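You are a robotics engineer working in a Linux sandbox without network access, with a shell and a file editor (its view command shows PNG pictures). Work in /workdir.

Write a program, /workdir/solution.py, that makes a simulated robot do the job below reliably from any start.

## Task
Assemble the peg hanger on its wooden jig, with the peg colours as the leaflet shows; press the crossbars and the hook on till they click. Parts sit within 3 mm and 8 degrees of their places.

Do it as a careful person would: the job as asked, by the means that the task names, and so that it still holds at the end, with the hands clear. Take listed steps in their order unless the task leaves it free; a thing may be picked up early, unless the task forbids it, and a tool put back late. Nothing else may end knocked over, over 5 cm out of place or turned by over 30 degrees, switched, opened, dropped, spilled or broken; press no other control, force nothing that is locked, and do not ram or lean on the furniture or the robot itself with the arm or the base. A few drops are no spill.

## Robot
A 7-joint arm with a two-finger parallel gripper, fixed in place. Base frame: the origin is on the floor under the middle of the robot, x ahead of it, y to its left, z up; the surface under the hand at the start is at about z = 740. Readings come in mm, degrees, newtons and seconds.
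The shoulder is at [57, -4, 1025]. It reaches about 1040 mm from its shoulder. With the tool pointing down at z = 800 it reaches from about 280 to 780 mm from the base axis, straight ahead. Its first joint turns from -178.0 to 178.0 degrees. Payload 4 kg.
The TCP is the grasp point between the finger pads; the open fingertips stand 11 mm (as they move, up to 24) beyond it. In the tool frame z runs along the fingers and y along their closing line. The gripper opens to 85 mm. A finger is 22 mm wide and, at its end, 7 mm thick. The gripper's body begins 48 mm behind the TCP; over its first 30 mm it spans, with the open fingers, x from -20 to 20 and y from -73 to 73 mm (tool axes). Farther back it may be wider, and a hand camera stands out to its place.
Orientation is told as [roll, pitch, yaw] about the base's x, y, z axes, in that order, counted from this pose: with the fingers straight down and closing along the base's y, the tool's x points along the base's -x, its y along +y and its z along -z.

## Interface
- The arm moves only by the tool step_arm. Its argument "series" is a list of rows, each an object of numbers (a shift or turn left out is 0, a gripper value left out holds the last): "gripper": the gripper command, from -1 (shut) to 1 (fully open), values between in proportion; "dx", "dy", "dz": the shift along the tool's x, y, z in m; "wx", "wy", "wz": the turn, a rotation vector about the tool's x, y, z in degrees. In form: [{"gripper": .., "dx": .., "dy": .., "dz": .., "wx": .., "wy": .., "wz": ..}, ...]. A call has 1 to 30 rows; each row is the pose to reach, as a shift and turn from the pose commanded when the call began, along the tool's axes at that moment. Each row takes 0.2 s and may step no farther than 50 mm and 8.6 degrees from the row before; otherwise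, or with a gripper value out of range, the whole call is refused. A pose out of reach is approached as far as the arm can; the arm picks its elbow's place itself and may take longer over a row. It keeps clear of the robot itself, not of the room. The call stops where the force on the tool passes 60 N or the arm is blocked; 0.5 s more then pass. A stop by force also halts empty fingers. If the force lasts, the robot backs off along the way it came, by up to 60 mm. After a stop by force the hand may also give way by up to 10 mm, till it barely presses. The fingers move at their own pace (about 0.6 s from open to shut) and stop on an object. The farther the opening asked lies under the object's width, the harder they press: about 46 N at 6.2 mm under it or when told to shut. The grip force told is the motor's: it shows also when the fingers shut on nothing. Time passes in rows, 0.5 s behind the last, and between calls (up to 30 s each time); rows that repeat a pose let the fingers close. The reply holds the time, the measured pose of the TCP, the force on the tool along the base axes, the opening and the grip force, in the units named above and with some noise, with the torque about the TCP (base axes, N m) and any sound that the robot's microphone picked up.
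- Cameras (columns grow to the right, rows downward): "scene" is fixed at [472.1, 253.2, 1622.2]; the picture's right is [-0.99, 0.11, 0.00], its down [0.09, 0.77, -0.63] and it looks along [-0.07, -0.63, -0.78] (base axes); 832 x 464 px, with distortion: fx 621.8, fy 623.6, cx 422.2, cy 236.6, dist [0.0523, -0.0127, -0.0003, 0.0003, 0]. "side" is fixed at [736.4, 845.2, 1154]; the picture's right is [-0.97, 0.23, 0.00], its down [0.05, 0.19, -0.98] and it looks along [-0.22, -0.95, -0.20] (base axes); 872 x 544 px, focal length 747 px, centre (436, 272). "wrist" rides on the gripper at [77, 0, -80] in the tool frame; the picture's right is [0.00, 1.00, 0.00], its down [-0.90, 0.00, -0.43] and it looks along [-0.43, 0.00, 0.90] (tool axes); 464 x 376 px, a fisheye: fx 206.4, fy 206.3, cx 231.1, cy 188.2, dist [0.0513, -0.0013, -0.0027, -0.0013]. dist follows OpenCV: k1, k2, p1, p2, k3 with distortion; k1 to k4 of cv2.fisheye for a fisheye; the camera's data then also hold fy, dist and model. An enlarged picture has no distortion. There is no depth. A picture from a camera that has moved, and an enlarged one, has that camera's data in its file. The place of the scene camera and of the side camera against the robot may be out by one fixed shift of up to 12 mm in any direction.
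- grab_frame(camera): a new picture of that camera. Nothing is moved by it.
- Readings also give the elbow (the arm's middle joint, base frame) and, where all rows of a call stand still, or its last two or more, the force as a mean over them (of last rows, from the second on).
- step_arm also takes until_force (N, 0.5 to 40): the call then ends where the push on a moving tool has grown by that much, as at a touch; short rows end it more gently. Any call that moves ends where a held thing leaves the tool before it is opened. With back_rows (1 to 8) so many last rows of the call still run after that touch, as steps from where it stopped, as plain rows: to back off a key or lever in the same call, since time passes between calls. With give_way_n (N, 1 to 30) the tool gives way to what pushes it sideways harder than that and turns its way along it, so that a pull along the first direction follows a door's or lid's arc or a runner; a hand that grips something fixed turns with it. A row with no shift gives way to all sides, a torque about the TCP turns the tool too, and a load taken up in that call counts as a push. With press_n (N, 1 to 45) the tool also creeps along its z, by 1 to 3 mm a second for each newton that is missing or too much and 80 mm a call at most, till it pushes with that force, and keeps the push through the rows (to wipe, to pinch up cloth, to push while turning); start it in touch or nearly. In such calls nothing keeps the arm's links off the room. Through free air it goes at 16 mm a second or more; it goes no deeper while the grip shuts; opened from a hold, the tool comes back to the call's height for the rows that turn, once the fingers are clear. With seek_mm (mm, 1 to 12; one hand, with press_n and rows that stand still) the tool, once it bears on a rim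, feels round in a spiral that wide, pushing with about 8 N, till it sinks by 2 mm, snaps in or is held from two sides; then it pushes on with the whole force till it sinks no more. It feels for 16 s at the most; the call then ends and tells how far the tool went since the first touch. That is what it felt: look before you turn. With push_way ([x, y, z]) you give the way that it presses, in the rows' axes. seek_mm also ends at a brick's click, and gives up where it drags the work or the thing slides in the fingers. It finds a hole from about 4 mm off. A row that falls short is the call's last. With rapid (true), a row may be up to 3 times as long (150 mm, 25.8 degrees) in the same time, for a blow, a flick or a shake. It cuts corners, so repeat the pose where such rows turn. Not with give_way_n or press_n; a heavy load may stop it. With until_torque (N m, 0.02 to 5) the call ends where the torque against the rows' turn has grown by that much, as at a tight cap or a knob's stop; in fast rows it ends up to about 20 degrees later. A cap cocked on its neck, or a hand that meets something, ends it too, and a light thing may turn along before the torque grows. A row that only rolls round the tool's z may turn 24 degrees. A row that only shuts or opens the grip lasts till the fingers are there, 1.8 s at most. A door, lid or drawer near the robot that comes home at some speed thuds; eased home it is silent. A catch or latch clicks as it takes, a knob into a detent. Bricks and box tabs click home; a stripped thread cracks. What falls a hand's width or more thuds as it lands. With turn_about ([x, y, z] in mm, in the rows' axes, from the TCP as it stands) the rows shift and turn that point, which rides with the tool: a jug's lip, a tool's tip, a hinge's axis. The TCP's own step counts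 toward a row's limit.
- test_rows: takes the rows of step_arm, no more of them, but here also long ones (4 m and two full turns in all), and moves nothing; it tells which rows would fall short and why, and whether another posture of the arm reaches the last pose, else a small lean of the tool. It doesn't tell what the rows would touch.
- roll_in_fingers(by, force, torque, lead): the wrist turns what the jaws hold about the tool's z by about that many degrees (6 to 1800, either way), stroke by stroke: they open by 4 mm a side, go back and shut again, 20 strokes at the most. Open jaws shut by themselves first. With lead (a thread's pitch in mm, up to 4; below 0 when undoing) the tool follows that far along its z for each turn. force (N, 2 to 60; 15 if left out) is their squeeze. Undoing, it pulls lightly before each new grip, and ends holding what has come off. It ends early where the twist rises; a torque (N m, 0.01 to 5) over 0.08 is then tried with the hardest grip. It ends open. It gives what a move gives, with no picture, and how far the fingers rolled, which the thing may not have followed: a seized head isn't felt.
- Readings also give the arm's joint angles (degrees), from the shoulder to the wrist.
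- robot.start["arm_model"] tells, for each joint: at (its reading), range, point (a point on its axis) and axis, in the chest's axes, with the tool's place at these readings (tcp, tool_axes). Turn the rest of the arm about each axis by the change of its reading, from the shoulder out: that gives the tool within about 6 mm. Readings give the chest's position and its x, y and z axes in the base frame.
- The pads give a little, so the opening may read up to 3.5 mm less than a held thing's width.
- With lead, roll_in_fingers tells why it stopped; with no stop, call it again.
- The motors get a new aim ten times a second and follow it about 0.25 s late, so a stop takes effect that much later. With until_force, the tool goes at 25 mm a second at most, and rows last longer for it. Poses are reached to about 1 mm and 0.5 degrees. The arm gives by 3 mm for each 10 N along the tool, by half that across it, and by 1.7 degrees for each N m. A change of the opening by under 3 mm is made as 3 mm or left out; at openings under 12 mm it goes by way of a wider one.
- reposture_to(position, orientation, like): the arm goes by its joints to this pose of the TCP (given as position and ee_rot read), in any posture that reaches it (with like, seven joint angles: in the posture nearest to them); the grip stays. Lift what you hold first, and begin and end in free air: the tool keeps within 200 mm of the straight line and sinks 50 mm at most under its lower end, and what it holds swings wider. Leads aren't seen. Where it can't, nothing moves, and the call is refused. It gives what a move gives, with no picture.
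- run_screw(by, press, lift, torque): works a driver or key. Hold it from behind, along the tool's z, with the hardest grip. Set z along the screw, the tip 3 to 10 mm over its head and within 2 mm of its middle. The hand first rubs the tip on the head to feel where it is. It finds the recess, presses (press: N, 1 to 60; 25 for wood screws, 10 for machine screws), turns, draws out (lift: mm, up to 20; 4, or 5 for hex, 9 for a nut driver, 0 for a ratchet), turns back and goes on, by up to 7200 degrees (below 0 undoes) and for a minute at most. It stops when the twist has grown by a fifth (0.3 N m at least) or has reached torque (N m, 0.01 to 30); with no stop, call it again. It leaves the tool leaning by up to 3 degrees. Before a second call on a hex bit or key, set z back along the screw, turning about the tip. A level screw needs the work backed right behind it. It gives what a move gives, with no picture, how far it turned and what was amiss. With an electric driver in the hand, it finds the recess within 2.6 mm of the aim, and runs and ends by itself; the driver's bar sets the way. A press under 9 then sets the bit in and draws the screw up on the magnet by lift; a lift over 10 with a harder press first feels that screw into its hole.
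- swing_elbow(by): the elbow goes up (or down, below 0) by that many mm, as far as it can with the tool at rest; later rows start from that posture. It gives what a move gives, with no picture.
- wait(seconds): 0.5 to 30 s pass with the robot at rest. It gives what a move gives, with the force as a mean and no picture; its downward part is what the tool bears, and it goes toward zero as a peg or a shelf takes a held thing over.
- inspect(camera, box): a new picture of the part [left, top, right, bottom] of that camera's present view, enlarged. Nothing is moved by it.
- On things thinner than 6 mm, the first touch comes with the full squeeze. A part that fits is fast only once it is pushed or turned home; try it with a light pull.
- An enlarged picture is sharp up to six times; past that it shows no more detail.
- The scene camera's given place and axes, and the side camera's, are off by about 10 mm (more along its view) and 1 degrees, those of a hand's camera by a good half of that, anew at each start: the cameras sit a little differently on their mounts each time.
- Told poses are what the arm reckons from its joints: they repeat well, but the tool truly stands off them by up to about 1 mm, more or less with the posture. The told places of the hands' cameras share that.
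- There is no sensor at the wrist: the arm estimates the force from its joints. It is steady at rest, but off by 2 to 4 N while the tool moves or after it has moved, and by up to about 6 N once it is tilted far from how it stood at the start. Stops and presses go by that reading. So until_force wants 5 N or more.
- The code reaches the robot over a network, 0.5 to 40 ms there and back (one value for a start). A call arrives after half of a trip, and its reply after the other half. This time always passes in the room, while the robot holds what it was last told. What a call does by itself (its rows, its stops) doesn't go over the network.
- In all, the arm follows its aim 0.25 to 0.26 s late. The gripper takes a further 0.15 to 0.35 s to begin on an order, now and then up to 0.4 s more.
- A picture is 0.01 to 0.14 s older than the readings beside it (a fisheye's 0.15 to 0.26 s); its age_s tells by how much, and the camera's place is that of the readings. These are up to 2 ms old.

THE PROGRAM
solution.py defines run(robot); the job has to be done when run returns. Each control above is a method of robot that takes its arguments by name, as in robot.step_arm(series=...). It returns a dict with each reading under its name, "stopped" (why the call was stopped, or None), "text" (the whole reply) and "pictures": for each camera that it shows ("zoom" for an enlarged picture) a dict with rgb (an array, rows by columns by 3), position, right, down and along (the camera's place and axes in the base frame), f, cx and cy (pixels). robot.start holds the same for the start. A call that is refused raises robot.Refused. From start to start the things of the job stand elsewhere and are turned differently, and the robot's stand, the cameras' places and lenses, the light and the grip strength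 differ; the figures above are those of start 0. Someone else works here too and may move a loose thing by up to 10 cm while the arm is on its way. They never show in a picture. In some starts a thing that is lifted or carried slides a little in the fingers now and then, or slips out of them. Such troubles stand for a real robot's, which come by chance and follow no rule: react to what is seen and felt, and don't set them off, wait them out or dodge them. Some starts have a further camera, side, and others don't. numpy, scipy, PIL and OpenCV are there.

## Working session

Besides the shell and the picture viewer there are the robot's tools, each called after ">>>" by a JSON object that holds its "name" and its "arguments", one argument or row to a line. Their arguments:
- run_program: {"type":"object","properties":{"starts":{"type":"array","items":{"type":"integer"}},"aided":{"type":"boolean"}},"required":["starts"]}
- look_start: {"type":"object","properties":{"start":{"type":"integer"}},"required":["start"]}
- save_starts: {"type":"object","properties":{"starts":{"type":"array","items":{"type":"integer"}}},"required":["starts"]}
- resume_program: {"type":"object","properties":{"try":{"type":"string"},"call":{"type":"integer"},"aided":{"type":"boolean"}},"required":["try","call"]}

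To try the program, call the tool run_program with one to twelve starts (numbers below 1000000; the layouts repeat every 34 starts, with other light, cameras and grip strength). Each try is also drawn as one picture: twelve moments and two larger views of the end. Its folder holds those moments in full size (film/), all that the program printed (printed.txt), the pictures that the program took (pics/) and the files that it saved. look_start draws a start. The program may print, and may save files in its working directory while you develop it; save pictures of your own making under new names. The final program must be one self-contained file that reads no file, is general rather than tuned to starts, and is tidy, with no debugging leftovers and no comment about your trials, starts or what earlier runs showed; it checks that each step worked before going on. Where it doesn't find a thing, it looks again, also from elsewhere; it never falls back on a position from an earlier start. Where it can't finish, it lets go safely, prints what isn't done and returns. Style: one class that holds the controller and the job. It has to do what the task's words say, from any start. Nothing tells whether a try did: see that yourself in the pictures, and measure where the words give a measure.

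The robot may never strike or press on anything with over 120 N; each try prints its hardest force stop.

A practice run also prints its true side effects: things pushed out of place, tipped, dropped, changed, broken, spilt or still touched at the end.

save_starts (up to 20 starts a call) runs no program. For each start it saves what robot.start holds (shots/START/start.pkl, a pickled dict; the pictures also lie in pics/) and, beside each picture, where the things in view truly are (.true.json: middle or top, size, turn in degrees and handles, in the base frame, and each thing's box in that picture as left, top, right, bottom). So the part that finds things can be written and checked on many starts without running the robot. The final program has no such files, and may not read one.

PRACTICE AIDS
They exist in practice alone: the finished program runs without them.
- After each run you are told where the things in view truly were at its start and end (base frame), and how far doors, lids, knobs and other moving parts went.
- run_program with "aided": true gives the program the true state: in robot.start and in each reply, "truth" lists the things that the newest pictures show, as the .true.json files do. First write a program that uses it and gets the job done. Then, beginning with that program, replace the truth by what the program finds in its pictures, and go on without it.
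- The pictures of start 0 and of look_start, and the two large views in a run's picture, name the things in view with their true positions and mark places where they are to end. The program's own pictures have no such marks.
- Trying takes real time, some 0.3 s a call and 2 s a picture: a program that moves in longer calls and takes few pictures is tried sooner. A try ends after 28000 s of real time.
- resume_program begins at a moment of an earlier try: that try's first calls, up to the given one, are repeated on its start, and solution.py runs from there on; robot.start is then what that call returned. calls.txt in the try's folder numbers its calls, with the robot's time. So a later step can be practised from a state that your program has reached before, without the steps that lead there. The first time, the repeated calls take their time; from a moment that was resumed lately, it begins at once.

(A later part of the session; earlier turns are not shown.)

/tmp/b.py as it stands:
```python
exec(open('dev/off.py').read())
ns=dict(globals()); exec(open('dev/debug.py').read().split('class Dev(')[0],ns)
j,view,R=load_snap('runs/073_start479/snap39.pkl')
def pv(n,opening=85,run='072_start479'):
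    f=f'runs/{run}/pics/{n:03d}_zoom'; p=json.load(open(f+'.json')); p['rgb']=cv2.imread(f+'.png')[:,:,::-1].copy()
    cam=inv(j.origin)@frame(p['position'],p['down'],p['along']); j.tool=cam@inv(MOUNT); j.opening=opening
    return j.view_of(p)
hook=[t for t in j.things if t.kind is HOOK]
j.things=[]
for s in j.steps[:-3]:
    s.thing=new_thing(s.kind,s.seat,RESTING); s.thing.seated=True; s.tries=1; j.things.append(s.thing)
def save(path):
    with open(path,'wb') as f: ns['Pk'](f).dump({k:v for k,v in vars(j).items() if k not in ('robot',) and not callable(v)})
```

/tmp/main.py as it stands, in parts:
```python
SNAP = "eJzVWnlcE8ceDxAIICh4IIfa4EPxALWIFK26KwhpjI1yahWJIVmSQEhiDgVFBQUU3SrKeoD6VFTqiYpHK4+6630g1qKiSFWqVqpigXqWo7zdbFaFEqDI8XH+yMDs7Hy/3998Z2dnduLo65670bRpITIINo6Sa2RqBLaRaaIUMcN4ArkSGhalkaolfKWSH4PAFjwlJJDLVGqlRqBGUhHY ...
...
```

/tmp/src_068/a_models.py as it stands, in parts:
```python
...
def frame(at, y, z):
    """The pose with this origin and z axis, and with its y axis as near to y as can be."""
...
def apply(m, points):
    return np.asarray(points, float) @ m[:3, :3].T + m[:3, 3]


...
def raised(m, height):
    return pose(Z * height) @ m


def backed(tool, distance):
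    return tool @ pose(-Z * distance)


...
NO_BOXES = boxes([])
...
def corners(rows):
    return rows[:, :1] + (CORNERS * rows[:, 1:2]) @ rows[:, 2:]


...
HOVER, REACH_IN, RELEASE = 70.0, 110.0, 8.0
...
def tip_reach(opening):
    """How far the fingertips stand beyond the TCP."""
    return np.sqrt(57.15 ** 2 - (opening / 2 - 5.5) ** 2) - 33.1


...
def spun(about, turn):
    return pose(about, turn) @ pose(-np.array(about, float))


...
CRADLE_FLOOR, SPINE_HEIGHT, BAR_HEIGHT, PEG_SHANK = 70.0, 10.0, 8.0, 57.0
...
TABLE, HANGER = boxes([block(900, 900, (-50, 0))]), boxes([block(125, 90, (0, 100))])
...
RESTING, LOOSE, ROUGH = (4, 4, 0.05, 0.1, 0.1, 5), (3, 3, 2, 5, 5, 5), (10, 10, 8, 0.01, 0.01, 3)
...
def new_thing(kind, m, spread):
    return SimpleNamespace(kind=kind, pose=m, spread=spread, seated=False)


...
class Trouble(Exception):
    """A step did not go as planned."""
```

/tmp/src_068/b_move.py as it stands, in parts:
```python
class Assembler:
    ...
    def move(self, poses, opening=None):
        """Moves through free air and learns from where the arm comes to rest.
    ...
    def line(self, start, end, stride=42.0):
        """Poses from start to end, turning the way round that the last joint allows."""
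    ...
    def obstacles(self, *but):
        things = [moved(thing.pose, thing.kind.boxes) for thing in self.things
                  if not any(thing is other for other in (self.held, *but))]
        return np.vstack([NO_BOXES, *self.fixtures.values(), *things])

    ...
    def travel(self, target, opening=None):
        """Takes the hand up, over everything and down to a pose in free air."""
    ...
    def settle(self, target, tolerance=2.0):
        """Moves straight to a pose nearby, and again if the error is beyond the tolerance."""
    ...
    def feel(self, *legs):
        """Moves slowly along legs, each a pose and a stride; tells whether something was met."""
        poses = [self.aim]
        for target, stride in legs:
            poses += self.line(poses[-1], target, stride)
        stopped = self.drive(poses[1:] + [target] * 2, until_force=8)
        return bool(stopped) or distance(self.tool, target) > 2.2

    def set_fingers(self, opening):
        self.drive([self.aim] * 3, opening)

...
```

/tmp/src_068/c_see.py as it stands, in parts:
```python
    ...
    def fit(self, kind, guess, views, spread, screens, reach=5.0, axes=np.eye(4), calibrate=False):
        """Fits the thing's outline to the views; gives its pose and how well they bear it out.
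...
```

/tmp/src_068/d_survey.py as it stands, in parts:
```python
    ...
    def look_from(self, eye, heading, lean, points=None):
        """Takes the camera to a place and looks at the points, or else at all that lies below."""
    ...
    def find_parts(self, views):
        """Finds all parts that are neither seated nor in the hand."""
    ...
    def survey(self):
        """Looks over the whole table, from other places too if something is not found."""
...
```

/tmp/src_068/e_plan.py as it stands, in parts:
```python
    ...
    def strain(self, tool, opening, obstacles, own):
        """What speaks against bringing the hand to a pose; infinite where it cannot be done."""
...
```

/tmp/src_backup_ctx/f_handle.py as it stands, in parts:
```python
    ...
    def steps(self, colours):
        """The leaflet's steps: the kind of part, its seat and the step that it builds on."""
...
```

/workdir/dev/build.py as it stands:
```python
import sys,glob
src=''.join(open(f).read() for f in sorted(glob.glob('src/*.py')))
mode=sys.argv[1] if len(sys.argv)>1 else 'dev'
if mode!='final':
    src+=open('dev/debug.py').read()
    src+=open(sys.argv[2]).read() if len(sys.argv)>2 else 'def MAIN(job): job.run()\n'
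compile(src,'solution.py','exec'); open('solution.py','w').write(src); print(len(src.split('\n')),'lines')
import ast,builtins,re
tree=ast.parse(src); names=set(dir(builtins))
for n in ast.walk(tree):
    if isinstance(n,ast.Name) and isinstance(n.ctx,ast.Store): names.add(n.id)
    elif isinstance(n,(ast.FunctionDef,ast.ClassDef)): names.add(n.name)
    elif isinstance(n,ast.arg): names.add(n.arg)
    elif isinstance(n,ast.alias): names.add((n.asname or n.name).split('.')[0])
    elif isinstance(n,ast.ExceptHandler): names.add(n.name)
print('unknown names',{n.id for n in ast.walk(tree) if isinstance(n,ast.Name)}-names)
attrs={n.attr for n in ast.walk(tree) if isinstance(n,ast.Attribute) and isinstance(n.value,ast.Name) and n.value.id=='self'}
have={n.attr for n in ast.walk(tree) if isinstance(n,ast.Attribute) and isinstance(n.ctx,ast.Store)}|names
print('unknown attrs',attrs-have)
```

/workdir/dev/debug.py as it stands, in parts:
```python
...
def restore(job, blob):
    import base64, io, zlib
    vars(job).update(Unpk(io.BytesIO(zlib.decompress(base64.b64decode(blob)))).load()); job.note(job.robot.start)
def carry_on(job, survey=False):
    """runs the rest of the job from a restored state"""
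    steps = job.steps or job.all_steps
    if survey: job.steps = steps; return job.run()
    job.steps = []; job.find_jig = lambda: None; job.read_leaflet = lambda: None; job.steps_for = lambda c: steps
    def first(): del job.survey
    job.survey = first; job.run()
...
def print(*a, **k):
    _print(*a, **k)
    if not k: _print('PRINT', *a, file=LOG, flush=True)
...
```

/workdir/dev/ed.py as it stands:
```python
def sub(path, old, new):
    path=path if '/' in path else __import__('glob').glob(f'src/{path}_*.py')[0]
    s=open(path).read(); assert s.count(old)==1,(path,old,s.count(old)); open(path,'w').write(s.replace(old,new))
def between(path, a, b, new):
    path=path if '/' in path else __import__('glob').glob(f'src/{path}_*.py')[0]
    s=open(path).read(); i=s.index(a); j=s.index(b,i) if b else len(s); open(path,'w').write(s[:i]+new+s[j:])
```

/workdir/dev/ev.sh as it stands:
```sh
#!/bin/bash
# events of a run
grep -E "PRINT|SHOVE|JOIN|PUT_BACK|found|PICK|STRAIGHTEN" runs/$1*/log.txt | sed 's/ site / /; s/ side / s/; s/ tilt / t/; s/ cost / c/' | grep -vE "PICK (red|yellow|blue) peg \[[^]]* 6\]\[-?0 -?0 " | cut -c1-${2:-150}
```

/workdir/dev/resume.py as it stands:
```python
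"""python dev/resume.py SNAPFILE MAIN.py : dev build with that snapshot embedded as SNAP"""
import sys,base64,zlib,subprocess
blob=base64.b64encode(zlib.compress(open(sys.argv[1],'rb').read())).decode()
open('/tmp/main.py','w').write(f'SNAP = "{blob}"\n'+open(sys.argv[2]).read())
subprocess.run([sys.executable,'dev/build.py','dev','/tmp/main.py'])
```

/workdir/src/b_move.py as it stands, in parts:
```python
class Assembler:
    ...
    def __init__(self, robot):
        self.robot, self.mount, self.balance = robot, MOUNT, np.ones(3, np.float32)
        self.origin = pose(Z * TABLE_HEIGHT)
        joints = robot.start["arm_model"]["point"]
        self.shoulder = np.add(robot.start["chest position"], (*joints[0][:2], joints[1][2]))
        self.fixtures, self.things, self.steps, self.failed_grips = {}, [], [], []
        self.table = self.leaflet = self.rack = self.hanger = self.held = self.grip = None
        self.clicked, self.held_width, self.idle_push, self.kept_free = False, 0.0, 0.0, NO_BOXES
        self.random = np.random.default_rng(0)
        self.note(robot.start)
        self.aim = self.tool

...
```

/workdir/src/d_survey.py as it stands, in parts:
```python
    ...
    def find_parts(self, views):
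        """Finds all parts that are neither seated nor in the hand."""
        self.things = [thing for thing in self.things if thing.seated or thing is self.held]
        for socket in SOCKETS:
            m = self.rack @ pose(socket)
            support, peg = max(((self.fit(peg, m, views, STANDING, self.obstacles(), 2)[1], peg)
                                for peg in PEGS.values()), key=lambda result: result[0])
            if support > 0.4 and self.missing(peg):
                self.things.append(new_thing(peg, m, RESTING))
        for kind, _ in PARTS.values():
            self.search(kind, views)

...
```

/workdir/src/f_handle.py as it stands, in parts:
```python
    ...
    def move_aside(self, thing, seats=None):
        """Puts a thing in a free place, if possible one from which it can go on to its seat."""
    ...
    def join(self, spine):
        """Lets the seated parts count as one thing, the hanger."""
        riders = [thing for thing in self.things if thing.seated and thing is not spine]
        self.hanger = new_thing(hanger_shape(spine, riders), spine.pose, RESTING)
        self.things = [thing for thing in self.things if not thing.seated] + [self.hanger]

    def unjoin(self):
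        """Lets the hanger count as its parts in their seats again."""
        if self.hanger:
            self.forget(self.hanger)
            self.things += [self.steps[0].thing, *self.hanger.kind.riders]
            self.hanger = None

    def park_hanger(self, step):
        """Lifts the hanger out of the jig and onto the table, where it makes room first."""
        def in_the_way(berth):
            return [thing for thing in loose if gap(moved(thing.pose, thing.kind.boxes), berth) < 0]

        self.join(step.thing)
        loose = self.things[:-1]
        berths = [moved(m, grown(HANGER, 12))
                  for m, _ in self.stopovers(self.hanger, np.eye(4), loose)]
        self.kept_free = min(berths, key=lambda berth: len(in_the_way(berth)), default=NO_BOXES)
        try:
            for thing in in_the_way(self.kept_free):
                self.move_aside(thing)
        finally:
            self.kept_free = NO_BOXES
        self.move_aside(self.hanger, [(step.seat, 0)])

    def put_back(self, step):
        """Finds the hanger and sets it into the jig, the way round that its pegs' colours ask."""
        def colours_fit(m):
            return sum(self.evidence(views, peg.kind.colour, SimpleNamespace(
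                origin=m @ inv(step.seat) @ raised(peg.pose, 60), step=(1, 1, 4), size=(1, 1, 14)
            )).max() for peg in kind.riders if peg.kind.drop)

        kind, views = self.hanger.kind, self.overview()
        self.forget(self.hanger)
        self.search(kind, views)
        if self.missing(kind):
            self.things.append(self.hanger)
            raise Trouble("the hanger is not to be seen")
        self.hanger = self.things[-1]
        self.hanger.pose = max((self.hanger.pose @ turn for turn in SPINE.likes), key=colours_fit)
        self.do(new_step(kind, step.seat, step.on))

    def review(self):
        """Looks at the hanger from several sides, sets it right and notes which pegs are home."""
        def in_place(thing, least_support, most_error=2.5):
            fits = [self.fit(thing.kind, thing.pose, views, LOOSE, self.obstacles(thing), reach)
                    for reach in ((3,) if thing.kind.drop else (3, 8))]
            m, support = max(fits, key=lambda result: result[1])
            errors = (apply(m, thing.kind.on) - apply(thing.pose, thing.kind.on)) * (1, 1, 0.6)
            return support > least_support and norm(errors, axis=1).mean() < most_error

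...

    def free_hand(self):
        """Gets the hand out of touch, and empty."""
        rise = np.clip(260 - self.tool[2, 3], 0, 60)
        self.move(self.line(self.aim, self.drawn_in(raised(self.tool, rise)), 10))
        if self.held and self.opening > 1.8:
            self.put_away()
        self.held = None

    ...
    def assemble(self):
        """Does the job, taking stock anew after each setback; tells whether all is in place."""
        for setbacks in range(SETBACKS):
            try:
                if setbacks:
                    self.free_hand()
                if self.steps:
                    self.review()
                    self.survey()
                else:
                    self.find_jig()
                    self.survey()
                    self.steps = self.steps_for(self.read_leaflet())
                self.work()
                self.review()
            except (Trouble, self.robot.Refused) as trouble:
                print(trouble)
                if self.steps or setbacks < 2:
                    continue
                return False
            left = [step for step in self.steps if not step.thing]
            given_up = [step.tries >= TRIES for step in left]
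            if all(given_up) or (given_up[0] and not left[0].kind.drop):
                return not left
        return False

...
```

```bash
cd /workdir && cp -r src /tmp/src_072 && python - <<'EOF'
exec(open('dev/ed.py').read())
s=open('src/f_handle.py').read()
a=s.index('    def review(self):'); b=s.index('    def free_hand(self):')
new='''    def hanger_views(self):
        return [self.look_from(*stance, corners(HANGER)[0]) for stance in (
            ((-70, 30, 345), 0, 15), ((0, 20, 345), 90, 20), ((70, 30, 345), 180, 15))]

    def best_fit(self, thing, views, guesses, reaches):
        """The best supported pose for a part of the hanger, and that support."""
        screens = self.obstacles(thing, *(other for other in self.things if not other.seated))
        return max((self.fit(thing.kind, guess, views, LOOSE, screens, reach)
                    for guess in guesses for reach in reaches), key=lambda result: result[1])

    def in_place(self, thing, views, least_support=0.35, most_error=2.5):
        m, support = self.best_fit(thing, views, [thing.pose], (3,) if thing.kind.drop else (3, 8))
        errors = (apply(m, thing.kind.on) - apply(thing.pose, thing.kind.on)) * (1, 1, 0.6)
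        return support > least_support and norm(errors, axis=1).mean() < most_error

    def unstick(self, peg, views):
        """Sets a peg upright if it sticks high in its hole; tells whether it did stick."""
        hole = apply(peg.pose, Z * (PEG_SHANK - BAR_HEIGHT / 2))
        guesses = [spun(hole, axis * height / 3) @ raised(peg.pose, height)
                   for height in (15, 32, 48) for axis in (0 * X, X, -X, Y, -Y)]
        m, support = self.best_fit(peg, views, guesses, (6,))
        if support < 0.6:
            return False
        for way, width in sorted([(X, 16), (Y, 12)], key=lambda pinch: -abs(pinch[0] @ m[:3, 2])):
            tools = [backed(frame(hole + Z * 19, side, -Z), tip_reach(0)) for side in (way, -way)]
            tool = min(tools, key=lambda m: self.strain(m, 60, self.obstacles(), NO_BOXES))
            self.travel(backed(tool, HOVER), 60)
            self.settle(backed(tool, HOVER - 10), 1.2)
            if not self.feel((tool, 5)):
                self.set_fingers(width + 2.5)
                self.set_fingers(60)
            self.move(self.line(self.aim, backed(tool, HOVER), 20))
        return True

    def review_pegs(self, views):
        """Notes which pegs are home."""
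        for step in self.steps:
            if not (step.kind.drop and step.on.thing):
                continue
            peg = step.thing or new_thing(step.kind, step.seat, RESTING)
            limits = (0.35, 5) if step.thing else (0.5, 3)
            if not self.in_place(peg, views, *limits) and self.unstick(peg, views):
                views = self.hanger_views()
            peg.seated = self.in_place(peg, views, *limits)
            if peg.seated and not step.thing:
                self.things.append(peg)
            elif step.thing and not peg.seated:
                print(f"a {step.kind.name} is out of its seat")
            step.thing = peg if peg.seated else None

    def review(self):
        """Looks at the hanger from several sides and sets it right."""
        spine, joined, self.parked = self.steps[0].thing, self.steps[1].thing, False
        if not spine:
            return
        for _ in range(4):
            self.unjoin()
            views = self.hanger_views()
            if self.in_place(spine, views):
                return self.review_pegs(views)
            if not joined:
                print("the spine is out of its seat")
                spine.seated, self.steps[0].thing = False, None
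                return
            self.join(spine)
            self.put_back(self.steps[0])
        raise Trouble("the hanger is out of the jig")

'''
open('src/f_handle.py','w').write(s[:a]+new+s[b:])
sub('f','''        self.move_aside(self.hanger, [(step.seat, 0)])
''','''        self.move_aside(self.hanger, [(step.seat, 0)])
        self.parked = True
''')
sub('f','''key=colours_fit)
''','''key=colours_fit)
        self.find_parts(views)
''')
sub('f','''                if self.steps:
                    self.review()
                    self.survey()
''','''                if self.steps:
                    if not self.parked:
                        self.review()
                    self.survey()
''')
sub('d','''        """Finds all parts that are neither seated nor in the hand."""
        self.things = [thing for thing in self.things if thing.seated or thing is self.held]
''','''        """Finds all parts that are neither on the hanger nor in the hand."""
        self.things = [thing for thing in self.things
                       if thing.seated or thing is self.held or thing is self.hanger]
''')
sub('b','''        self.clicked, self.held_width, self.idle_push, self.kept_free = False, 0.0, 0.0, NO_BOXES
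''','''        self.clicked = self.parked = False
        self.held_width, self.idle_push, self.kept_free = 0.0, 0.0, NO_BOXES
''')
EOF
awk 'length>100' src/*.py; grep -n "class SimpleNamespace\|__eq__" src/*.py; grep -nE " 141[0-9]\.[0-9] s" runs/072_start479/calls.txt
```

```text
730:730 1411.2 s step_arm
731:731 1415.2 s step_arm
732:732 1416.1 s step_arm
733:733 1417.7 s step_arm
734:734 1419.8 s step_arm
```

```bash
cd /workdir && cat > /tmp/b3.py <<'EOF'
exec(open('/tmp/b.py').read())
save('/tmp/s479.pkl')
EOF
python /tmp/b3.py && cat > dev/m_aim.py <<'EOF'
def MAIN(job):
    global SETBACKS
    SETBACKS=12
    restore(job,SNAP); job.aim=job.tool; carry_on(job,survey=True)
EOF
python dev/resume.py /tmp/s479.pkl dev/m_aim.py
```

```text
2007 lines
unknown names set()
unknown attrs set()
```

>>> {"name": "resume_program", "arguments": {
  "try": "072_start479",
  "call": 734
}}

```text
start 479: the program ran to its end; ended at 2240 s after 383 calls; force stops 0; side effects: none; picture: runs/074_start479/film.png
truly, at the start (base frame, mm): hanger spine middle [809.0, -162.0, 754.0], turned 124.0 degrees; red peg middle [343.0, -484.0, 779.0], turned -135.0 degrees; red peg middle [343.0, -428.0, 779.0], turned -135.0 degrees; red peg middle [315.0, -569.0, 779.0], turned -135.0 degrees; red peg middle [315.0, -513.0, 779.0], turned -135.0 degrees; yellow peg middle [258.0, -513.0, 779.0], turned -135.0 degrees; yellow peg middle [400.0, -484.0, 779.0], turned -135.0 degrees; yellow peg middle [315.0, -456.0, 779.0], turned -135.0 degrees; yellow peg middle [343.0, -541.0, 779.0], turned -135.0 degrees; blue peg middle [371.0, -513.0, 779.0], turned -135.0 degrees; blue peg middle [286.0, -484.0, 779.0], turned -135.0 degrees; blue peg middle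 [371.0, -456.0, 779.0], turned -135.0 degrees; blue peg middle [286.0, -541.0, 779.0], turned -135.0 degrees; white crossbar middle [616.0, -201.0, 744.0], turned 37.0 degrees; white crossbar middle [690.0, -185.0, 744.0], turned -138.0 degrees; white crossbar middle [778.0, -218.0, 744.0], turned -135.0 degrees
truly, at the end (base frame, mm): hanger spine middle [538.0, -361.0, 824.0], turned 45.0 degrees; red peg middle [614.0, -331.0, 805.0], turned -134.0 degrees; red peg middle [639.0, -356.0, 805.0], turned -135.0 degrees; red peg middle [542.0, -260.0, 805.0], turned -135.0 degrees; red peg middle [567.0, -285.0, 805.0], turned -135.0 degrees; yellow peg middle [489.0, -313.0, 805.0], turned -135.0 degrees; yellow peg middle [586.0, -409.0, 805.0], turned -135.0 degrees; yellow peg middle [561.0, -384.0, 805.0], turned -135.0 degrees; yellow peg middle [514.0, -338.0, 805.0], turned -135.0 degrees; blue peg middle [508.0, -438.0, 805.0], turned -135.0 degrees; blue peg middle [462.0, -391.0, 805.0], turned 48.0 degrees; blue peg middle [533.0, -462.0, 805.0], turned -131.0 degrees; blue peg middle [436.0, -366.0, 805.0], turned 46.0 degrees; white crossbar middle [591.0, -308.0, 824.0], turned 45.0 degrees; white crossbar middle [538.0, -361.0, 824.0], turned -135.0 degrees; white crossbar middle [485.0, -414.0, 824.0], turned -135.0 degrees
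the arm was stopped on its way (stopped in row 5: the held thing left the tool; the commanded pose is now the measured one)
the arm was stopped on its way (stopped in row 7: the held thing left the tool; the commanded pose is now the measured one)
The hanger is assembled.
calls 382 cpu 162 clock 2239.5
```

```bash
cd /workdir && bash dev/ev.sh 074 170; grep -E "step|REVIEW" runs/074*/log.txt | sed -n 1,24p | cut -c1-150
```

```text
#54   found hook [-291.2 -76.2 9.5][-30.6 -115.8 106.2]
#54   found blue peg [-130.4 42 13][28.3 83.6 -29.9]
#54 JOIN
#54 PICK blue peg [252.5 72.3 0][-0.1 -0.1 1.5] [0 0 62] w 12 s1 t0 0 0 c40 -> [-128 132 0][0 0 0]
#65 PICK spine [0 0 70][0 0 0] [-38 0 5] w 16 s1 t0 0 0 c18 -> [252 32 0][0 0 90]
#77 PICK blue peg [-130.4 42 13][28.3 83.6 -29.9] [0 0 33] w 66 s-1 t0 0 4 c113 -> [-21 132 5][0 87 0]
#95 JOIN
#95 PUT_BACK
#125 PICK spine [251.7 31.3 -0][-0 0 90.4] [-38 0 5] w 16 s1 t0 0 0 c0 -> [0 0 70][0 0 0]
#177   found hook [-291.1 -76.2 9.5][-30.7 -115.8 106.1]
#177   found blue peg [-20.6 131.1 5][-0.3 87 0.3]
#177 PICK blue peg [-127.8 130.5 0][-0 0 -179.7] [0 0 62] w 12 s1 t0 0 0 c0 -> [-75 33 51][0 0 0]
#196 PICK blue peg [-20.6 131.1 5][-0.3 87 0.3] [0 0 62] w 12 s1 t-4 0 0 c35 -> [223.5 55.5 5][-22.7 84.8 24]
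PRINT the arm was stopped on its way (stopped in row 5: the held thing left the tool; the commanded pose is now the measured one)
#233   found hook [-291.4 -76.3 9.5][-30.6 -115.8 106.2]
#233   found blue peg [-23.8 130.8 5][-0.4 87 0.4]
#233 PICK blue peg [-23.8 130.8 5][-0.4 87 0.4] [0 0 62] w 12 s-1 t0 0 0 c33 -> [223.5 55.5 5][-22.7 84.8 24]
#244 PICK blue peg [223.6 55.2 5][-22.7 84.8 24] [0 0 62] w 12 s1 t32 0 0 c47 -> [252 72 0][-0 -0 -150]
#257 PICK blue peg [252.1 71.5 0][-0 -0 -150] [0 0 62] w 12 s1 t0 0 0 c0 -> [-75 68 51][0 0 0]
PRINT the arm was stopped on its way (stopped in row 7: the held thing left the tool; the commanded pose is now the measured one)
#295   found hook [-291.4 -76.3 9.5][-30.6 -115.9 106.2]
#295   found blue peg [265.4 76.8 4][-84.2 30.4 -31.5]
#295 PICK blue peg [265.4 76.8 4][-84.2 30.4 -31.5] [0 0 62] w 16 s-1 t32 0 0 c49 -> [252 72 0][0 0 120]
#307 PICK blue peg [252.3 71.4 0][0 0 119.8] [0 0 62] w 12 s1 t0 0 0 c0 -> [-75 68 51][0 0 0]
#330 PICK hook [-291.4 -76.3 9.5][-30.6 -115.9 106.2] [0 0 10] w 16 s1 t4 0 0 c12 -> [221 54 9.5][-85.3 49.3 -45.1]
#342 PICK hook [221.1 53.2 9.5][-85.4 49.1 -45] [0 0 17] w 16 s1 t-42 0 0 c33 -> [251.9 72.1 -0][0 0 120]
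#354 PICK hook [251.8 71.8 0][-0 0 119.9] [0 0 24] w 6 s1 t0 0 0 c0 -> [0 0 88][0 0 0]
PRINT The hanger is assembled.
PRINT calls 382 cpu 162 clock 2239.5
#0 REVIEW
#1  step10 g85 [-16.1 29.8 247.7] psi -0 lean 15 err [0.2 -0.2 -0.1] 0.1 F [1 1 -1] op 85.1  
#3  step20 g85 [-0 64.7 242.9] psi 90 lean 20 err [-0 -0.3 -0.6] 0.4 F [1 0 -1] op 85.1  
#5  step20 g85 [16.8 30 247.8] psi 180 lean 15 err [0.5 0 0] 0.2 F [0 0 1] op 85.1  
#7  step18 g60 [74.6 67.6 196.5] psi 90 lean 0 err [-0.4 -0.4 -0.3] 0.4 F [1 0 0] op 60.5  
#8  step3  [74.3 68.2 186.8] psi 90 lean 0 err [-0.7 0.2 0] 0.4 F [0 1 1] op 60.5  
#9  step15 uf [74.6 67.9 126.3] psi 90 lean 0 err [-0.4 -0.1 -0.5] 0.2 F [1 1 1] op 60.5  
#10  step3 g18 [74.6 67.8 126.6] psi 90 lean 0 err [-0.4 -0.2 -0.2] 0.2 F [1 1 1] op 18.4  
#11  step3 g60 [74.6 67.8 126.6] psi 90 lean 0 err [-0.4 -0.2 -0.2] 0.2 F [1 1 1] op 60.0  
#12  step6  [75.2 67.8 196.8] psi 90 lean 0 err [0.2 -0.2 0] 0.2 F [2 1 -2] op 60.0  
#13  step16 g60 [74.7 68.5 196.1] psi 0 lean 0 err [-0.3 0.5 -0.7] 0.4 F [2 1 0] op 60.0  
#14  step3  [74.8 68 187.1] psi 0 lean 0 err [-0.2 0 0.3] 0.4 F [2 1 0] op 60.0  
#15  step15 uf [74.9 68.1 127.4] psi -0 lean 0 err [-0.1 0.1 0.6] 0.3 F [1 0 1] op 60.0  
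#16  step3 g14 [74.9 68 127.5] psi -0 lean 0 err [-0.1 -0 0.7] 0.3 F [1 0 1] op 14.7  
#17  step3 g60 [74.9 68 127.5] psi -0 lean 0 err [-0.1 -0 0.7] 0.3 F [1 0 1] op 60.5  
#18  step6  [75 68.2 197.1] psi -0 lean 0 err [-0 0.2 0.3] 0.4 F [1 0 -2] op 60.0  
#19  step6 g85 [-15.9 30 248.1] psi -0 lean 15 err [0.5 0 0.3] 0.2 F [2 2 -1] op 85.1  
#21  step20 g85 [0.1 65.4 243.9] psi 90 lean 20 err [0.1 0.4 0.4] 0.4 F [2 0 0] op 85.1  
#23  step20 g85 [16.8 30.2 247.6] psi 180 lean 15 err [0.5 0.2 -0.2] 0.2 F [1 0 0] op 85.1  
#25  step21 g85 [330.2 96.8 224.8] psi 90 lean 25 err [0.2 0.8 -0.1] 0.2 F [1 0 1] op 85.1  
#27  step7 g85 [357.7 -61.2 224.4] psi 90 lean 25 err [0 -0.4 -0.5] 0.2 F [1 1 0] op 85.1  
#29  step7 g85 [199.8 -34.1 224.4] psi 90 lean 25 err [-0.2 -0.1 -0.5] 0.2 F [1 2 -1] op 85.1  
#31  step7 g85 [129.9 105.7 224.2] psi 90 lean 25 err [-0.1 -0.2 -0.7] 0.2 F [1 0 0] op 85.1  
#33  step9 g85 [-40 -34 224.2] psi 90 lean 25 err [-0 -0 -0.7] 0.3 F [1 0 1] op 85.1  
```

```bash
cd /workdir && cat dev/m_drops.py; python dev/build.py dev dev/m_drops.py
```

```text
def MAIN(job):
    """practice only: lets go of parts on purpose, to exercise the recovery"""
    global SETBACKS
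    SETBACKS=NSET
    rng=np.random.default_rng(SEED+int(abs(job.robot.start['position'][0]*10))); st=SimpleNamespace(armed=False,n=0,lost=0); job.save_fits=False
    step0,insert0,survey0=job.drive,job.insert,job.survey
    def insert(step,seat):
        st.armed=step.tries==1+(step.kind is HOOK) and not step.kind.riders and rng.random()<P.get(step.kind.name.split()[-1],0) and st.n<MOST
        return insert0(step,seat)
    def step(poses,opening=None,**o):
        if not (st.armed and job.held and len(poses)>4): return step0(poses,opening,**o)
        st.armed=False; st.n+=1; poses=poses[:24]; k=int(rng.integers(0,len(poses)-4)); rows=[]
        for i,m in enumerate(poses[:k+3]):
            l=inv(job.aim)@m; rows.append(dict(zip(("dx","dy","dz","wx","wy","wz"),map(float,[*l[:3,3]/1000,*turn_of(l)])),gripper=-0.2 if i>=k else -1.0))
        job.note(job.robot.step_arm(series=rows)); job.aim=job.tool
        print('TESTDROP',job.held.kind.name,(poses[k+1]@job.grip)[:3,3].round()); job.set_fingers(0); return 'test'
    def survey():
        survey0()
        for kind,n in PARTS.values():
            if job.missing(kind) and job.steps:
                print('LOST',kind.name); PARTS[kind.name]=kind,n-1
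                [s for s in job.steps if s.kind is kind and not s.thing][-1].tries=TRIES
    job.drive,job.insert,job.survey=step,insert,survey
    job.run()
2026 lines
unknown names {'MOST', 'SEED', 'P', 'NSET'}
unknown attrs set()
```

```bash
cd /workdir && (echo "P={'peg':0.25,'crossbar':0.12,'spine':0.05,'hook':0.2}; MOST=3; NSET=24; SEED=7"; cat dev/m_drops.py) > /tmp/m_d.py && python dev/build.py dev /tmp/m_d.py
```

```text
2027 lines
unknown names set()
unknown attrs set()
```

>>> {"name": "run_program", "arguments": {
  "starts": [410,411,412,413,414,415,416,417]
}}

```text
start 410: the program ran to its end; ended at 1418 s after 733 calls; force stops 0; side effects: none; picture: runs/075_start410/film.png
truly, at the start (base frame, mm): hanger spine middle [653.0, -160.0, 754.0], turned -18.0 degrees; red peg middle [237.0, -590.0, 779.0], turned -135.0 degrees; red peg middle [237.0, -534.0, 779.0], turned -135.0 degrees; red peg middle [209.0, -675.0, 779.0], turned -135.0 degrees; red peg middle [209.0, -619.0, 779.0], turned -135.0 degrees; yellow peg middle [152.0, -619.0, 779.0], turned -135.0 degrees; yellow peg middle [293.0, -590.0, 779.0], turned -135.0 degrees; yellow peg middle [209.0, -562.0, 779.0], turned -135.0 degrees; yellow peg middle [237.0, -647.0, 779.0], turned -135.0 degrees; blue peg middle [265.0, -619.0, 779.0], turned -135.0 degrees; blue peg middle [180.0, -590.0, 779.0], turned -135.0 degrees; blue peg middle [265.0, -562.0, 779.0], turned -135.0 degrees; blue peg middle [180.0, -647.0, 779.0], turned -135.0 degrees; white crossbar middle [441.0, -284.0, 744.0], turned -52.0 degrees; white crossbar middle [577.0, -321.0, 744.0], turned -136.0 degrees; white crossbar middle [602.0, -257.0, 744.0], turned -123.0 degrees
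truly, at the end (base frame, mm): hanger spine middle [431.0, -467.0, 824.0], turned -135.0 degrees; red peg middle [532.0, -462.0, 805.0], turned -135.0 degrees; red peg middle [436.0, -366.0, 805.0], turned -135.0 degrees; red peg middle [461.0, -391.0, 805.0], turned -132.0 degrees; red peg middle [508.0, -438.0, 805.0], turned -137.0 degrees; yellow peg middle [383.0, -420.0, 805.0], turned -135.0 degrees; yellow peg middle [480.0, -515.0, 805.0], turned -135.0 degrees; yellow peg middle [455.0, -491.0, 805.0], turned -135.0 degrees; yellow peg middle [408.0, -445.0, 805.0], turned -135.0 degrees; blue peg middle [401.0, -544.0, 805.0], turned -135.0 degrees; blue peg middle [355.0, -497.0, 805.0], turned -135.0 degrees; blue peg middle [426.0, -568.0, 805.0], turned -135.0 degrees; blue peg middle [330.0, -472.0, 805.0], turned -135.0 degrees; white crossbar middle [378.0, -520.0, 824.0], turned -135.0 degrees; white crossbar middle [431.0, -467.0, 824.0], turned -135.0 degrees; white crossbar middle [484.0, -414.0, 824.0], turned -135.0 degrees
TESTDROP red peg [-55 20 114]
the arm was stopped on its way (test)
the red peg is out of sight
TESTDROP red peg [191 49 114]
the arm was stopped on its way (test)
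The hanger is assembled.
calls 733 cpu 242 clock 1417.9

start 411: the program ran to its end; ended at 1746 s after 867 calls; force stops 0; side effects: none; picture: runs/075_start411/film.png
truly, at the start (base frame, mm): hanger spine middle [809.0, -162.0, 754.0], turned 124.0 degrees; red peg middle [343.0, -484.0, 779.0], turned -135.0 degrees; red peg middle [343.0, -428.0, 779.0], turned -135.0 degrees; red peg middle [315.0, -569.0, 779.0], turned -135.0 degrees; red peg middle [315.0, -513.0, 779.0], turned -135.0 degrees; yellow peg middle [258.0, -513.0, 779.0], turned -135.0 degrees; yellow peg middle [400.0, -484.0, 779.0], turned -135.0 degrees; yellow peg middle [315.0, -456.0, 779.0], turned -135.0 degrees; yellow peg middle [343.0, -541.0, 779.0], turned -135.0 degrees; blue peg middle [371.0, -513.0, 779.0], turned -135.0 degrees; blue peg middle [286.0, -484.0, 779.0], turned -135.0 degrees; blue peg middle [371.0, -456.0, 779.0], turned -135.0 degrees; blue peg middle [286.0, -541.0, 779.0], turned -135.0 degrees; white crossbar middle [616.0, -201.0, 744.0], turned 37.0 degrees; white crossbar middle [690.0, -185.0, 744.0], turned -138.0 degrees; white crossbar middle [778.0, -218.0, 744.0], turned -135.0 degrees
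truly, at the end (base frame, mm): hanger spine middle [537.0, -361.0, 824.0], turned 45.0 degrees; red peg middle [614.0, -331.0, 805.0], turned -135.0 degrees; red peg middle [639.0, -356.0, 805.0], turned -135.0 degrees; red peg middle [542.0, -260.0, 805.0], turned -135.0 degrees; red peg middle [567.0, -284.0, 805.0], turned -135.0 degrees; yellow peg middle [514.0, -338.0, 805.0], turned -135.0 degrees; yellow peg middle [586.0, -409.0, 805.0], turned -135.0 degrees; yellow peg middle [490.0, -312.0, 805.0], turned 45.0 degrees; yellow peg middle [561.0, -384.0, 805.0], turned -135.0 degrees; blue peg middle [437.0, -366.0, 805.0], turned 46.0 degrees; blue peg middle [508.0, -438.0, 805.0], turned -135.0 degrees; blue peg middle [532.0, -463.0, 805.0], turned -136.0 degrees; blue peg middle [461.0, -391.0, 805.0], turned -133.0 degrees; white crossbar middle [591.0, -308.0, 824.0], turned 45.0 degrees; white crossbar middle [537.0, -361.0, 824.0], turned -135.0 degrees; white crossbar middle [484.0, -414.0, 824.0], turned -136.0 degrees
the crossbar does not go into its seat
TESTDROP yellow peg [-0 -50 114]
the arm was stopped on its way (test)
there is no way to take the yellow peg
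the fingers have missed the yellow peg
TESTDROP blue peg [-137 -63 114]
the arm was stopped on its way (test)
The hanger is assembled.
calls 867 cpu 291 clock 1745.8

start 412: the program ran to its end; ended at 1421 s after 740 calls; force stops 0; side effects: none; picture: runs/075_start412/film.png
truly, at the start (base frame, mm): hanger spine middle [803.0, -317.0, 754.0], turned 132.0 degrees; red peg middle [308.0, -590.0, 779.0], turned -135.0 degrees; red peg middle [308.0, -534.0, 779.0], turned -135.0 degrees; red peg middle [280.0, -675.0, 779.0], turned -135.0 degrees; red peg middle [280.0, -619.0, 779.0], turned -135.0 degrees; yellow peg middle [223.0, -619.0, 779.0], turned -135.0 degrees; yellow peg middle [364.0, -590.0, 779.0], turned -135.0 degrees; yellow peg middle [280.0, -562.0, 779.0], turned -135.0 degrees; yellow peg middle [308.0, -647.0, 779.0], turned -135.0 degrees; blue peg middle [336.0, -619.0, 779.0], turned -135.0 degrees; blue peg middle [251.0, -590.0, 779.0], turned -135.0 degrees; blue peg middle [336.0, -562.0, 779.0], turned -135.0 degrees; blue peg middle [251.0, -647.0, 779.0], turned -135.0 degrees; white crossbar middle [411.0, -371.0, 744.0], turned -40.0 degrees; white crossbar middle [562.0, -308.0, 744.0], turned -134.0 degrees; white crossbar middle [609.0, -265.0, 744.0], turned -118.0 degrees
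truly, at the end (base frame, mm): hanger spine middle [503.0, -467.0, 824.0], turned 45.0 degrees; red peg middle [579.0, -437.0, 805.0], turned -134.0 degrees; red peg middle [604.0, -462.0, 805.0], turned -135.0 degrees; red peg middle [508.0, -366.0, 805.0], turned 45.0 degrees; red peg middle [532.0, -391.0, 805.0], turned -134.0 degrees; yellow peg middle [479.0, -444.0, 805.0], turned -135.0 degrees; yellow peg middle [551.0, -515.0, 805.0], turned -134.0 degrees; yellow peg middle [526.0, -490.0, 805.0], turned -135.0 degrees; yellow peg middle [454.0, -419.0, 805.0], turned -135.0 degrees; blue peg middle [473.0, -543.0, 805.0], turned 46.0 degrees; blue peg middle [426.0, -497.0, 805.0], turned -135.0 degrees; blue peg middle [497.0, -568.0, 805.0], turned -135.0 degrees; blue peg middle [402.0, -471.0, 805.0], turned -132.0 degrees; white crossbar middle [450.0, -520.0, 824.0], turned 45.0 degrees; white crossbar middle [556.0, -414.0, 824.0], turned -135.0 degrees; white crossbar middle [503.0, -467.0, 824.0], turned -135.0 degrees
the fingers have missed the hook
TESTDROP crossbar [2 94 114]
the arm was stopped on its way (test)
the arm does not reach its aim
the crossbar does not click with this face up
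TESTDROP red peg [75 50 104]
the arm was stopped on its way (test)
TESTDROP blue peg [-75 -50 104]
the arm was stopped on its way (test)
The hanger is assembled.
calls 740 cpu 250 clock 1421.0

start 413: the program ran to its end; ended at 4289 s after 2457 calls; force stops 0; side effects: none; picture: runs/075_start413/film.png
truly, at the start (base frame, mm): hanger spine middle [655.0, -220.0, 754.0], turned -42.0 degrees; red peg middle [237.0, -590.0, 779.0], turned -135.0 degrees; red peg middle [237.0, -534.0, 779.0], turned -135.0 degrees; red peg middle [209.0, -675.0, 779.0], turned -135.0 degrees; red peg middle [209.0, -619.0, 779.0], turned -135.0 degrees; yellow peg middle [152.0, -619.0, 779.0], turned -135.0 degrees; yellow peg middle [293.0, -590.0, 779.0], turned -135.0 degrees; yellow peg middle [209.0, -562.0, 779.0], turned -135.0 degrees; yellow peg middle [237.0, -647.0, 779.0], turned -135.0 degrees; blue peg middle [265.0, -619.0, 779.0], turned -135.0 degrees; blue peg middle [180.0, -590.0, 779.0], turned -135.0 degrees; blue peg middle [265.0, -562.0, 779.0], turned -135.0 degrees; blue peg middle [180.0, -647.0, 779.0], turned -135.0 degrees; white crossbar middle [523.0, -334.0, 744.0], turned -146.0 degrees; white crossbar middle [586.0, -292.0, 744.0], turned -134.0 degrees; white crossbar middle [620.0, -265.0, 744.0], turned -137.0 degrees
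truly, at the end (base frame, mm): hanger spine middle [432.0, -467.0, 824.0], turned 45.0 degrees; red peg middle [355.0, -497.0, 805.0], turned 45.0 degrees; red peg middle [462.0, -391.0, 805.0], turned 47.0 degrees; red peg middle [532.0, -462.0, 805.0], turned 45.0 degrees; red peg middle [507.0, -438.0, 805.0], turned -135.0 degrees; yellow peg middle [384.0, -419.0, 805.0], turned 45.0 degrees; yellow peg middle [480.0, -514.0, 805.0], turned -135.0 degrees; yellow peg middle [454.0, -490.0, 805.0], turned -135.0 degrees; yellow peg middle [409.0, -444.0, 805.0], turned -135.0 degrees; blue peg middle [402.0, -543.0, 805.0], turned -135.0 degrees; blue peg middle [573.0, -252.0, 773.0], turned 46.0 degrees; blue peg middle [426.0, -568.0, 805.0], turned -136.0 degrees; blue peg middle [330.0, -472.0, 805.0], turned -135.0 degrees; white crossbar middle [379.0, -520.0, 824.0], turned 45.0 degrees; white crossbar middle [485.0, -414.0, 824.0], turned 45.0 degrees; white crossbar middle [432.0, -467.0, 824.0], turned 45.0 degrees
TESTDROP red peg [-38 50 114]
the arm was stopped on its way (test)
no free way for the hand
a red peg is out of its seat
a red peg is out of its seat
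LOST red peg
the crossbar is not where it should be
the fingers met something near the red peg
the red peg is not where it should be
the crossbar is not where it should be
the hanger is not to be seen
TESTDROP yellow peg [-76 60 114]
the arm was stopped on its way (test)
no free way for the hand
the blue peg does not go into its seat
the blue peg does not go into its seat
the blue peg does not go into its seat
the blue peg does not go into its seat
the blue peg does not go into its seat
the blue peg does not go into its seat
the blue peg does not go into its seat
the blue peg does not go into its seat
the blue peg does not go into its seat
the blue peg does not go into its seat
Not done: red peg, blue peg
calls 2457 cpu 624 clock 4288.6

start 414: the program ran to its end; ended at 2023 s after 1062 calls; force stops 0; side effects: none; picture: runs/075_start414/film.png
truly, at the start (base frame, mm): hanger spine middle [747.0, -115.0, 754.0], turned 119.0 degrees; red peg middle [272.0, -484.0, 779.0], turned -135.0 degrees; red peg middle [272.0, -428.0, 779.0], turned -135.0 degrees; red peg middle [244.0, -569.0, 779.0], turned -135.0 degrees; red peg middle [244.0, -513.0, 779.0], turned -135.0 degrees; yellow peg middle [188.0, -513.0, 779.0], turned -135.0 degrees; yellow peg middle [329.0, -484.0, 779.0], turned -135.0 degrees; yellow peg middle [244.0, -456.0, 779.0], turned -135.0 degrees; yellow peg middle [272.0, -541.0, 779.0], turned -135.0 degrees; blue peg middle [301.0, -513.0, 779.0], turned -135.0 degrees; blue peg middle [216.0, -484.0, 779.0], turned -135.0 degrees; blue peg middle [301.0, -456.0, 779.0], turned -135.0 degrees; blue peg middle [216.0, -541.0, 779.0], turned -135.0 degrees; white crossbar middle [371.0, -300.0, 744.0],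 turned -30.0 degrees; white crossbar middle [578.0, -217.0, 744.0], turned 85.0 degrees; white crossbar middle [661.0, -166.0, 744.0], turned -135.0 degrees
truly, at the end (base frame, mm): hanger spine middle [467.0, -361.0, 824.0], turned 45.0 degrees; red peg middle [543.0, -332.0, 805.0], turned -135.0 degrees; red peg middle [568.0, -356.0, 805.0], turned -135.0 degrees; red peg middle [471.0, -260.0, 805.0], turned -135.0 degrees; red peg middle [496.0, -285.0, 805.0], turned -135.0 degrees; yellow peg middle [444.0, -338.0, 805.0], turned -135.0 degrees; yellow peg middle [419.0, -313.0, 805.0], turned -135.0 degrees; yellow peg middle [515.0, -409.0, 805.0], turned -135.0 degrees; yellow peg middle [490.0, -385.0, 805.0], turned -135.0 degrees; blue peg middle [462.0, -463.0, 805.0], turned -135.0 degrees; blue peg middle [437.0, -438.0, 805.0], turned -135.0 degrees; blue peg middle [366.0, -367.0, 805.0], turned 45.0 degrees; blue peg middle [390.0, -392.0, 805.0], turned -135.0 degrees; white crossbar middle [467.0, -361.0, 824.0], turned 45.0 degrees; white crossbar middle [520.0, -308.0, 824.0], turned 45.0 degrees; white crossbar middle [414.0, -414.0, 824.0], turned -135.0 degrees
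TESTDROP yellow peg [-37 -38 114]
the arm was stopped on its way (test)
TESTDROP blue peg [106 -21 114]
the arm was stopped on its way (test)
TESTDROP blue peg [-228 50 114]
the arm was stopped on its way (test)
the blue peg is not where it should be
the hook is not where it should be
The hanger is assembled.
calls 1062 cpu 315 clock 2023.1

start 415: the program ran to its end; ended at 1509 s after 739 calls; force stops 0; side effects: none; picture: runs/075_start415/film.png
truly, at the start (base frame, mm): hanger spine middle [632.0, -194.0, 754.0], turned -43.0 degrees; red peg middle [202.0, -555.0, 779.0], turned -135.0 degrees; red peg middle [202.0, -499.0, 779.0], turned -135.0 degrees; red peg middle [173.0, -640.0, 779.0], turned -135.0 degrees; red peg middle [173.0, -583.0, 779.0], turned -135.0 degrees; yellow peg middle [117.0, -583.0, 779.0], turned -135.0 degrees; yellow peg middle [258.0, -555.0, 779.0], turned -135.0 degrees; yellow peg middle [173.0, -527.0, 779.0], turned -135.0 degrees; yellow peg middle [202.0, -612.0, 779.0], turned -135.0 degrees; blue peg middle [230.0, -583.0, 779.0], turned -135.0 degrees; blue peg middle [145.0, -555.0, 779.0], turned -135.0 degrees; blue peg middle [230.0, -527.0, 779.0], turned -135.0 degrees; blue peg middle [145.0, -612.0, 779.0], turned -135.0 degrees; white crossbar middle [515.0, -310.0, 744.0], turned -114.0 degrees; white crossbar middle [435.0, -213.0, 744.0], turned -53.0 degrees; white crossbar middle [597.0, -241.0, 744.0], turned -127.0 degrees
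truly, at the end (base frame, mm): hanger spine middle [396.0, -432.0, 824.0], turned -135.0 degrees; red peg middle [426.0, -355.0, 805.0], turned 45.0 degrees; red peg middle [498.0, -427.0, 805.0], turned -135.0 degrees; red peg middle [401.0, -330.0, 805.0], turned -134.0 degrees; red peg middle [473.0, -402.0, 805.0], turned -135.0 degrees; yellow peg middle [348.0, -384.0, 805.0], turned -135.0 degrees; yellow peg middle [420.0, -455.0, 805.0], turned -136.0 degrees; yellow peg middle [445.0, -479.0, 805.0], turned 46.0 degrees; yellow peg middle [373.0, -408.0, 805.0], turned -134.0 degrees; blue peg middle [366.0, -508.0, 805.0], turned -135.0 degrees; blue peg middle [320.0, -462.0, 805.0], turned -135.0 degrees; blue peg middle [392.0, -532.0, 805.0], turned -135.0 degrees; blue peg middle [295.0, -436.0, 805.0], turned -135.0 degrees; white crossbar middle [449.0, -379.0, 824.0], turned -135.0 degrees; white crossbar middle [343.0, -485.0, 824.0], turned -135.0 degrees; white crossbar middle [396.0, -432.0, 824.0], turned -135.0 degrees
the fingers met something near the spine
TESTDROP red peg [-185 89 114]
the arm was stopped on its way (test)
TESTDROP red peg [37 -38 114]
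the arm was stopped on its way (test)
TESTDROP red peg [-191 22 114]
the arm was stopped on its way (test)
The hanger is assembled.
calls 739 cpu 236 clock 1508.8

start 416: the program ran to its end; ended at 1319 s after 697 calls; force stops 0; side effects: none; picture: runs/075_start416/film.png
truly, at the start (base frame, mm): hanger spine middle [699.0, -71.0, 754.0], turned -48.0 degrees; red peg middle [308.0, -449.0, 779.0], turned -135.0 degrees; red peg middle [308.0, -392.0, 779.0], turned -135.0 degrees; red peg middle [279.0, -534.0, 779.0], turned -135.0 degrees; red peg middle [279.0, -477.0, 779.0], turned -135.0 degrees; yellow peg middle [223.0, -477.0, 779.0], turned -135.0 degrees; yellow peg middle [364.0, -449.0, 779.0], turned -135.0 degrees; yellow peg middle [279.0, -421.0, 779.0], turned -135.0 degrees; yellow peg middle [308.0, -506.0, 779.0], turned -135.0 degrees; blue peg middle [336.0, -477.0, 779.0], turned -135.0 degrees; blue peg middle [251.0, -449.0, 779.0], turned -135.0 degrees; blue peg middle [336.0, -421.0, 779.0], turned -135.0 degrees; blue peg middle [251.0, -506.0, 779.0], turned -135.0 degrees; white crossbar middle [586.0, -193.0, 744.0], turned -144.0 degrees; white crossbar middle [613.0, -122.0, 744.0], turned -143.0 degrees; white crossbar middle [684.0, -123.0, 744.0], turned -133.0 degrees
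truly, at the end (base frame, mm): hanger spine middle [502.0, -326.0, 824.0], turned -135.0 degrees; red peg middle [603.0, -320.0, 805.0], turned -135.0 degrees; red peg middle [507.0, -224.0, 805.0], turned -135.0 degrees; red peg middle [532.0, -249.0, 805.0], turned -135.0 degrees; red peg middle [579.0, -296.0, 805.0], turned -135.0 degrees; yellow peg middle [478.0, -303.0, 805.0], turned -137.0 degrees; yellow peg middle [454.0, -278.0, 805.0], turned 46.0 degrees; yellow peg middle [550.0, -374.0, 805.0], turned -134.0 degrees; yellow peg middle [526.0, -349.0, 805.0], turned -135.0 degrees; blue peg middle [473.0, -402.0, 805.0], turned -135.0 degrees; blue peg middle [426.0, -356.0, 805.0], turned -137.0 degrees; blue peg middle [497.0, -427.0, 805.0], turned -135.0 degrees; blue peg middle [401.0, -331.0, 805.0], turned -137.0 degrees; white crossbar middle [555.0, -273.0, 824.0], turned -135.0 degrees; white crossbar middle [449.0, -379.0, 824.0], turned -135.0 degrees; white crossbar middle [502.0, -326.0, 824.0], turned -135.0 degrees
TESTDROP red peg [-120 55 114]
the arm was stopped on its way (test)
TESTDROP yellow peg [0 -50 114]
the arm was stopped on its way (test)
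TESTDROP yellow peg [182 66 114]
the arm was stopped on its way (test)
the arm was stopped on its way (stopped in row 6: the held thing left the tool; the commanded pose is now the measured one)
The hanger is assembled.
calls 697 cpu 163 clock 1319.4

start 417: the program ran to its end; ended at 1028 s after 566 calls; force stops 0; side effects: none; picture: runs/075_start417/film.png
truly, at the start (base frame, mm): hanger spine middle [641.0, -248.0, 754.0], turned 117.0 degrees; red peg middle [237.0, -590.0, 779.0], turned -135.0 degrees; red peg middle [237.0, -534.0, 779.0], turned -135.0 degrees; red peg middle [209.0, -675.0, 779.0], turned -135.0 degrees; red peg middle [209.0, -619.0, 779.0], turned -135.0 degrees; yellow peg middle [152.0, -619.0, 779.0], turned -135.0 degrees; yellow peg middle [294.0, -590.0, 779.0], turned -135.0 degrees; yellow peg middle [209.0, -562.0, 779.0], turned -135.0 degrees; yellow peg middle [237.0, -647.0, 779.0], turned -135.0 degrees; blue peg middle [265.0, -619.0, 779.0], turned -135.0 degrees; blue peg middle [181.0, -590.0, 779.0], turned -135.0 degrees; blue peg middle [265.0, -562.0, 779.0], turned -135.0 degrees; blue peg middle [181.0, -647.0, 779.0], turned -135.0 degrees; white crossbar middle [346.0, -388.0, 744.0], turned 153.0 degrees; white crossbar middle [586.0, -315.0, 744.0], turned -127.0 degrees; white crossbar middle [468.0, -305.0, 744.0], turned 63.0 degrees
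truly, at the end (base frame, mm): hanger spine middle [432.0, -467.0, 824.0], turned 45.0 degrees; red peg middle [509.0, -437.0, 805.0], turned -134.0 degrees; red peg middle [533.0, -462.0, 805.0], turned -136.0 degrees; red peg middle [437.0, -366.0, 805.0], turned 45.0 degrees; red peg middle [462.0, -390.0, 805.0], turned -135.0 degrees; yellow peg middle [384.0, -419.0, 805.0], turned -137.0 degrees; yellow peg middle [480.0, -515.0, 805.0], turned -134.0 degrees; yellow peg middle [455.0, -490.0, 805.0], turned -135.0 degrees; yellow peg middle [409.0, -443.0, 805.0], turned -134.0 degrees; blue peg middle [402.0, -543.0, 805.0], turned -135.0 degrees; blue peg middle [356.0, -497.0, 805.0], turned -135.0 degrees; blue peg middle [427.0, -568.0, 805.0], turned -135.0 degrees; blue peg middle [331.0, -472.0, 805.0], turned -134.0 degrees; white crossbar middle [485.0, -414.0, 824.0], turned -135.0 degrees; white crossbar middle [379.0, -520.0, 824.0], turned -135.0 degrees; white crossbar middle [432.0, -467.0, 824.0], turned 45.0 degrees
the crossbar is not where it should be
TESTDROP red peg [33 46 114]
the arm was stopped on its way (test)
The hanger is assembled.
calls 566 cpu 116 clock 1028.3
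```

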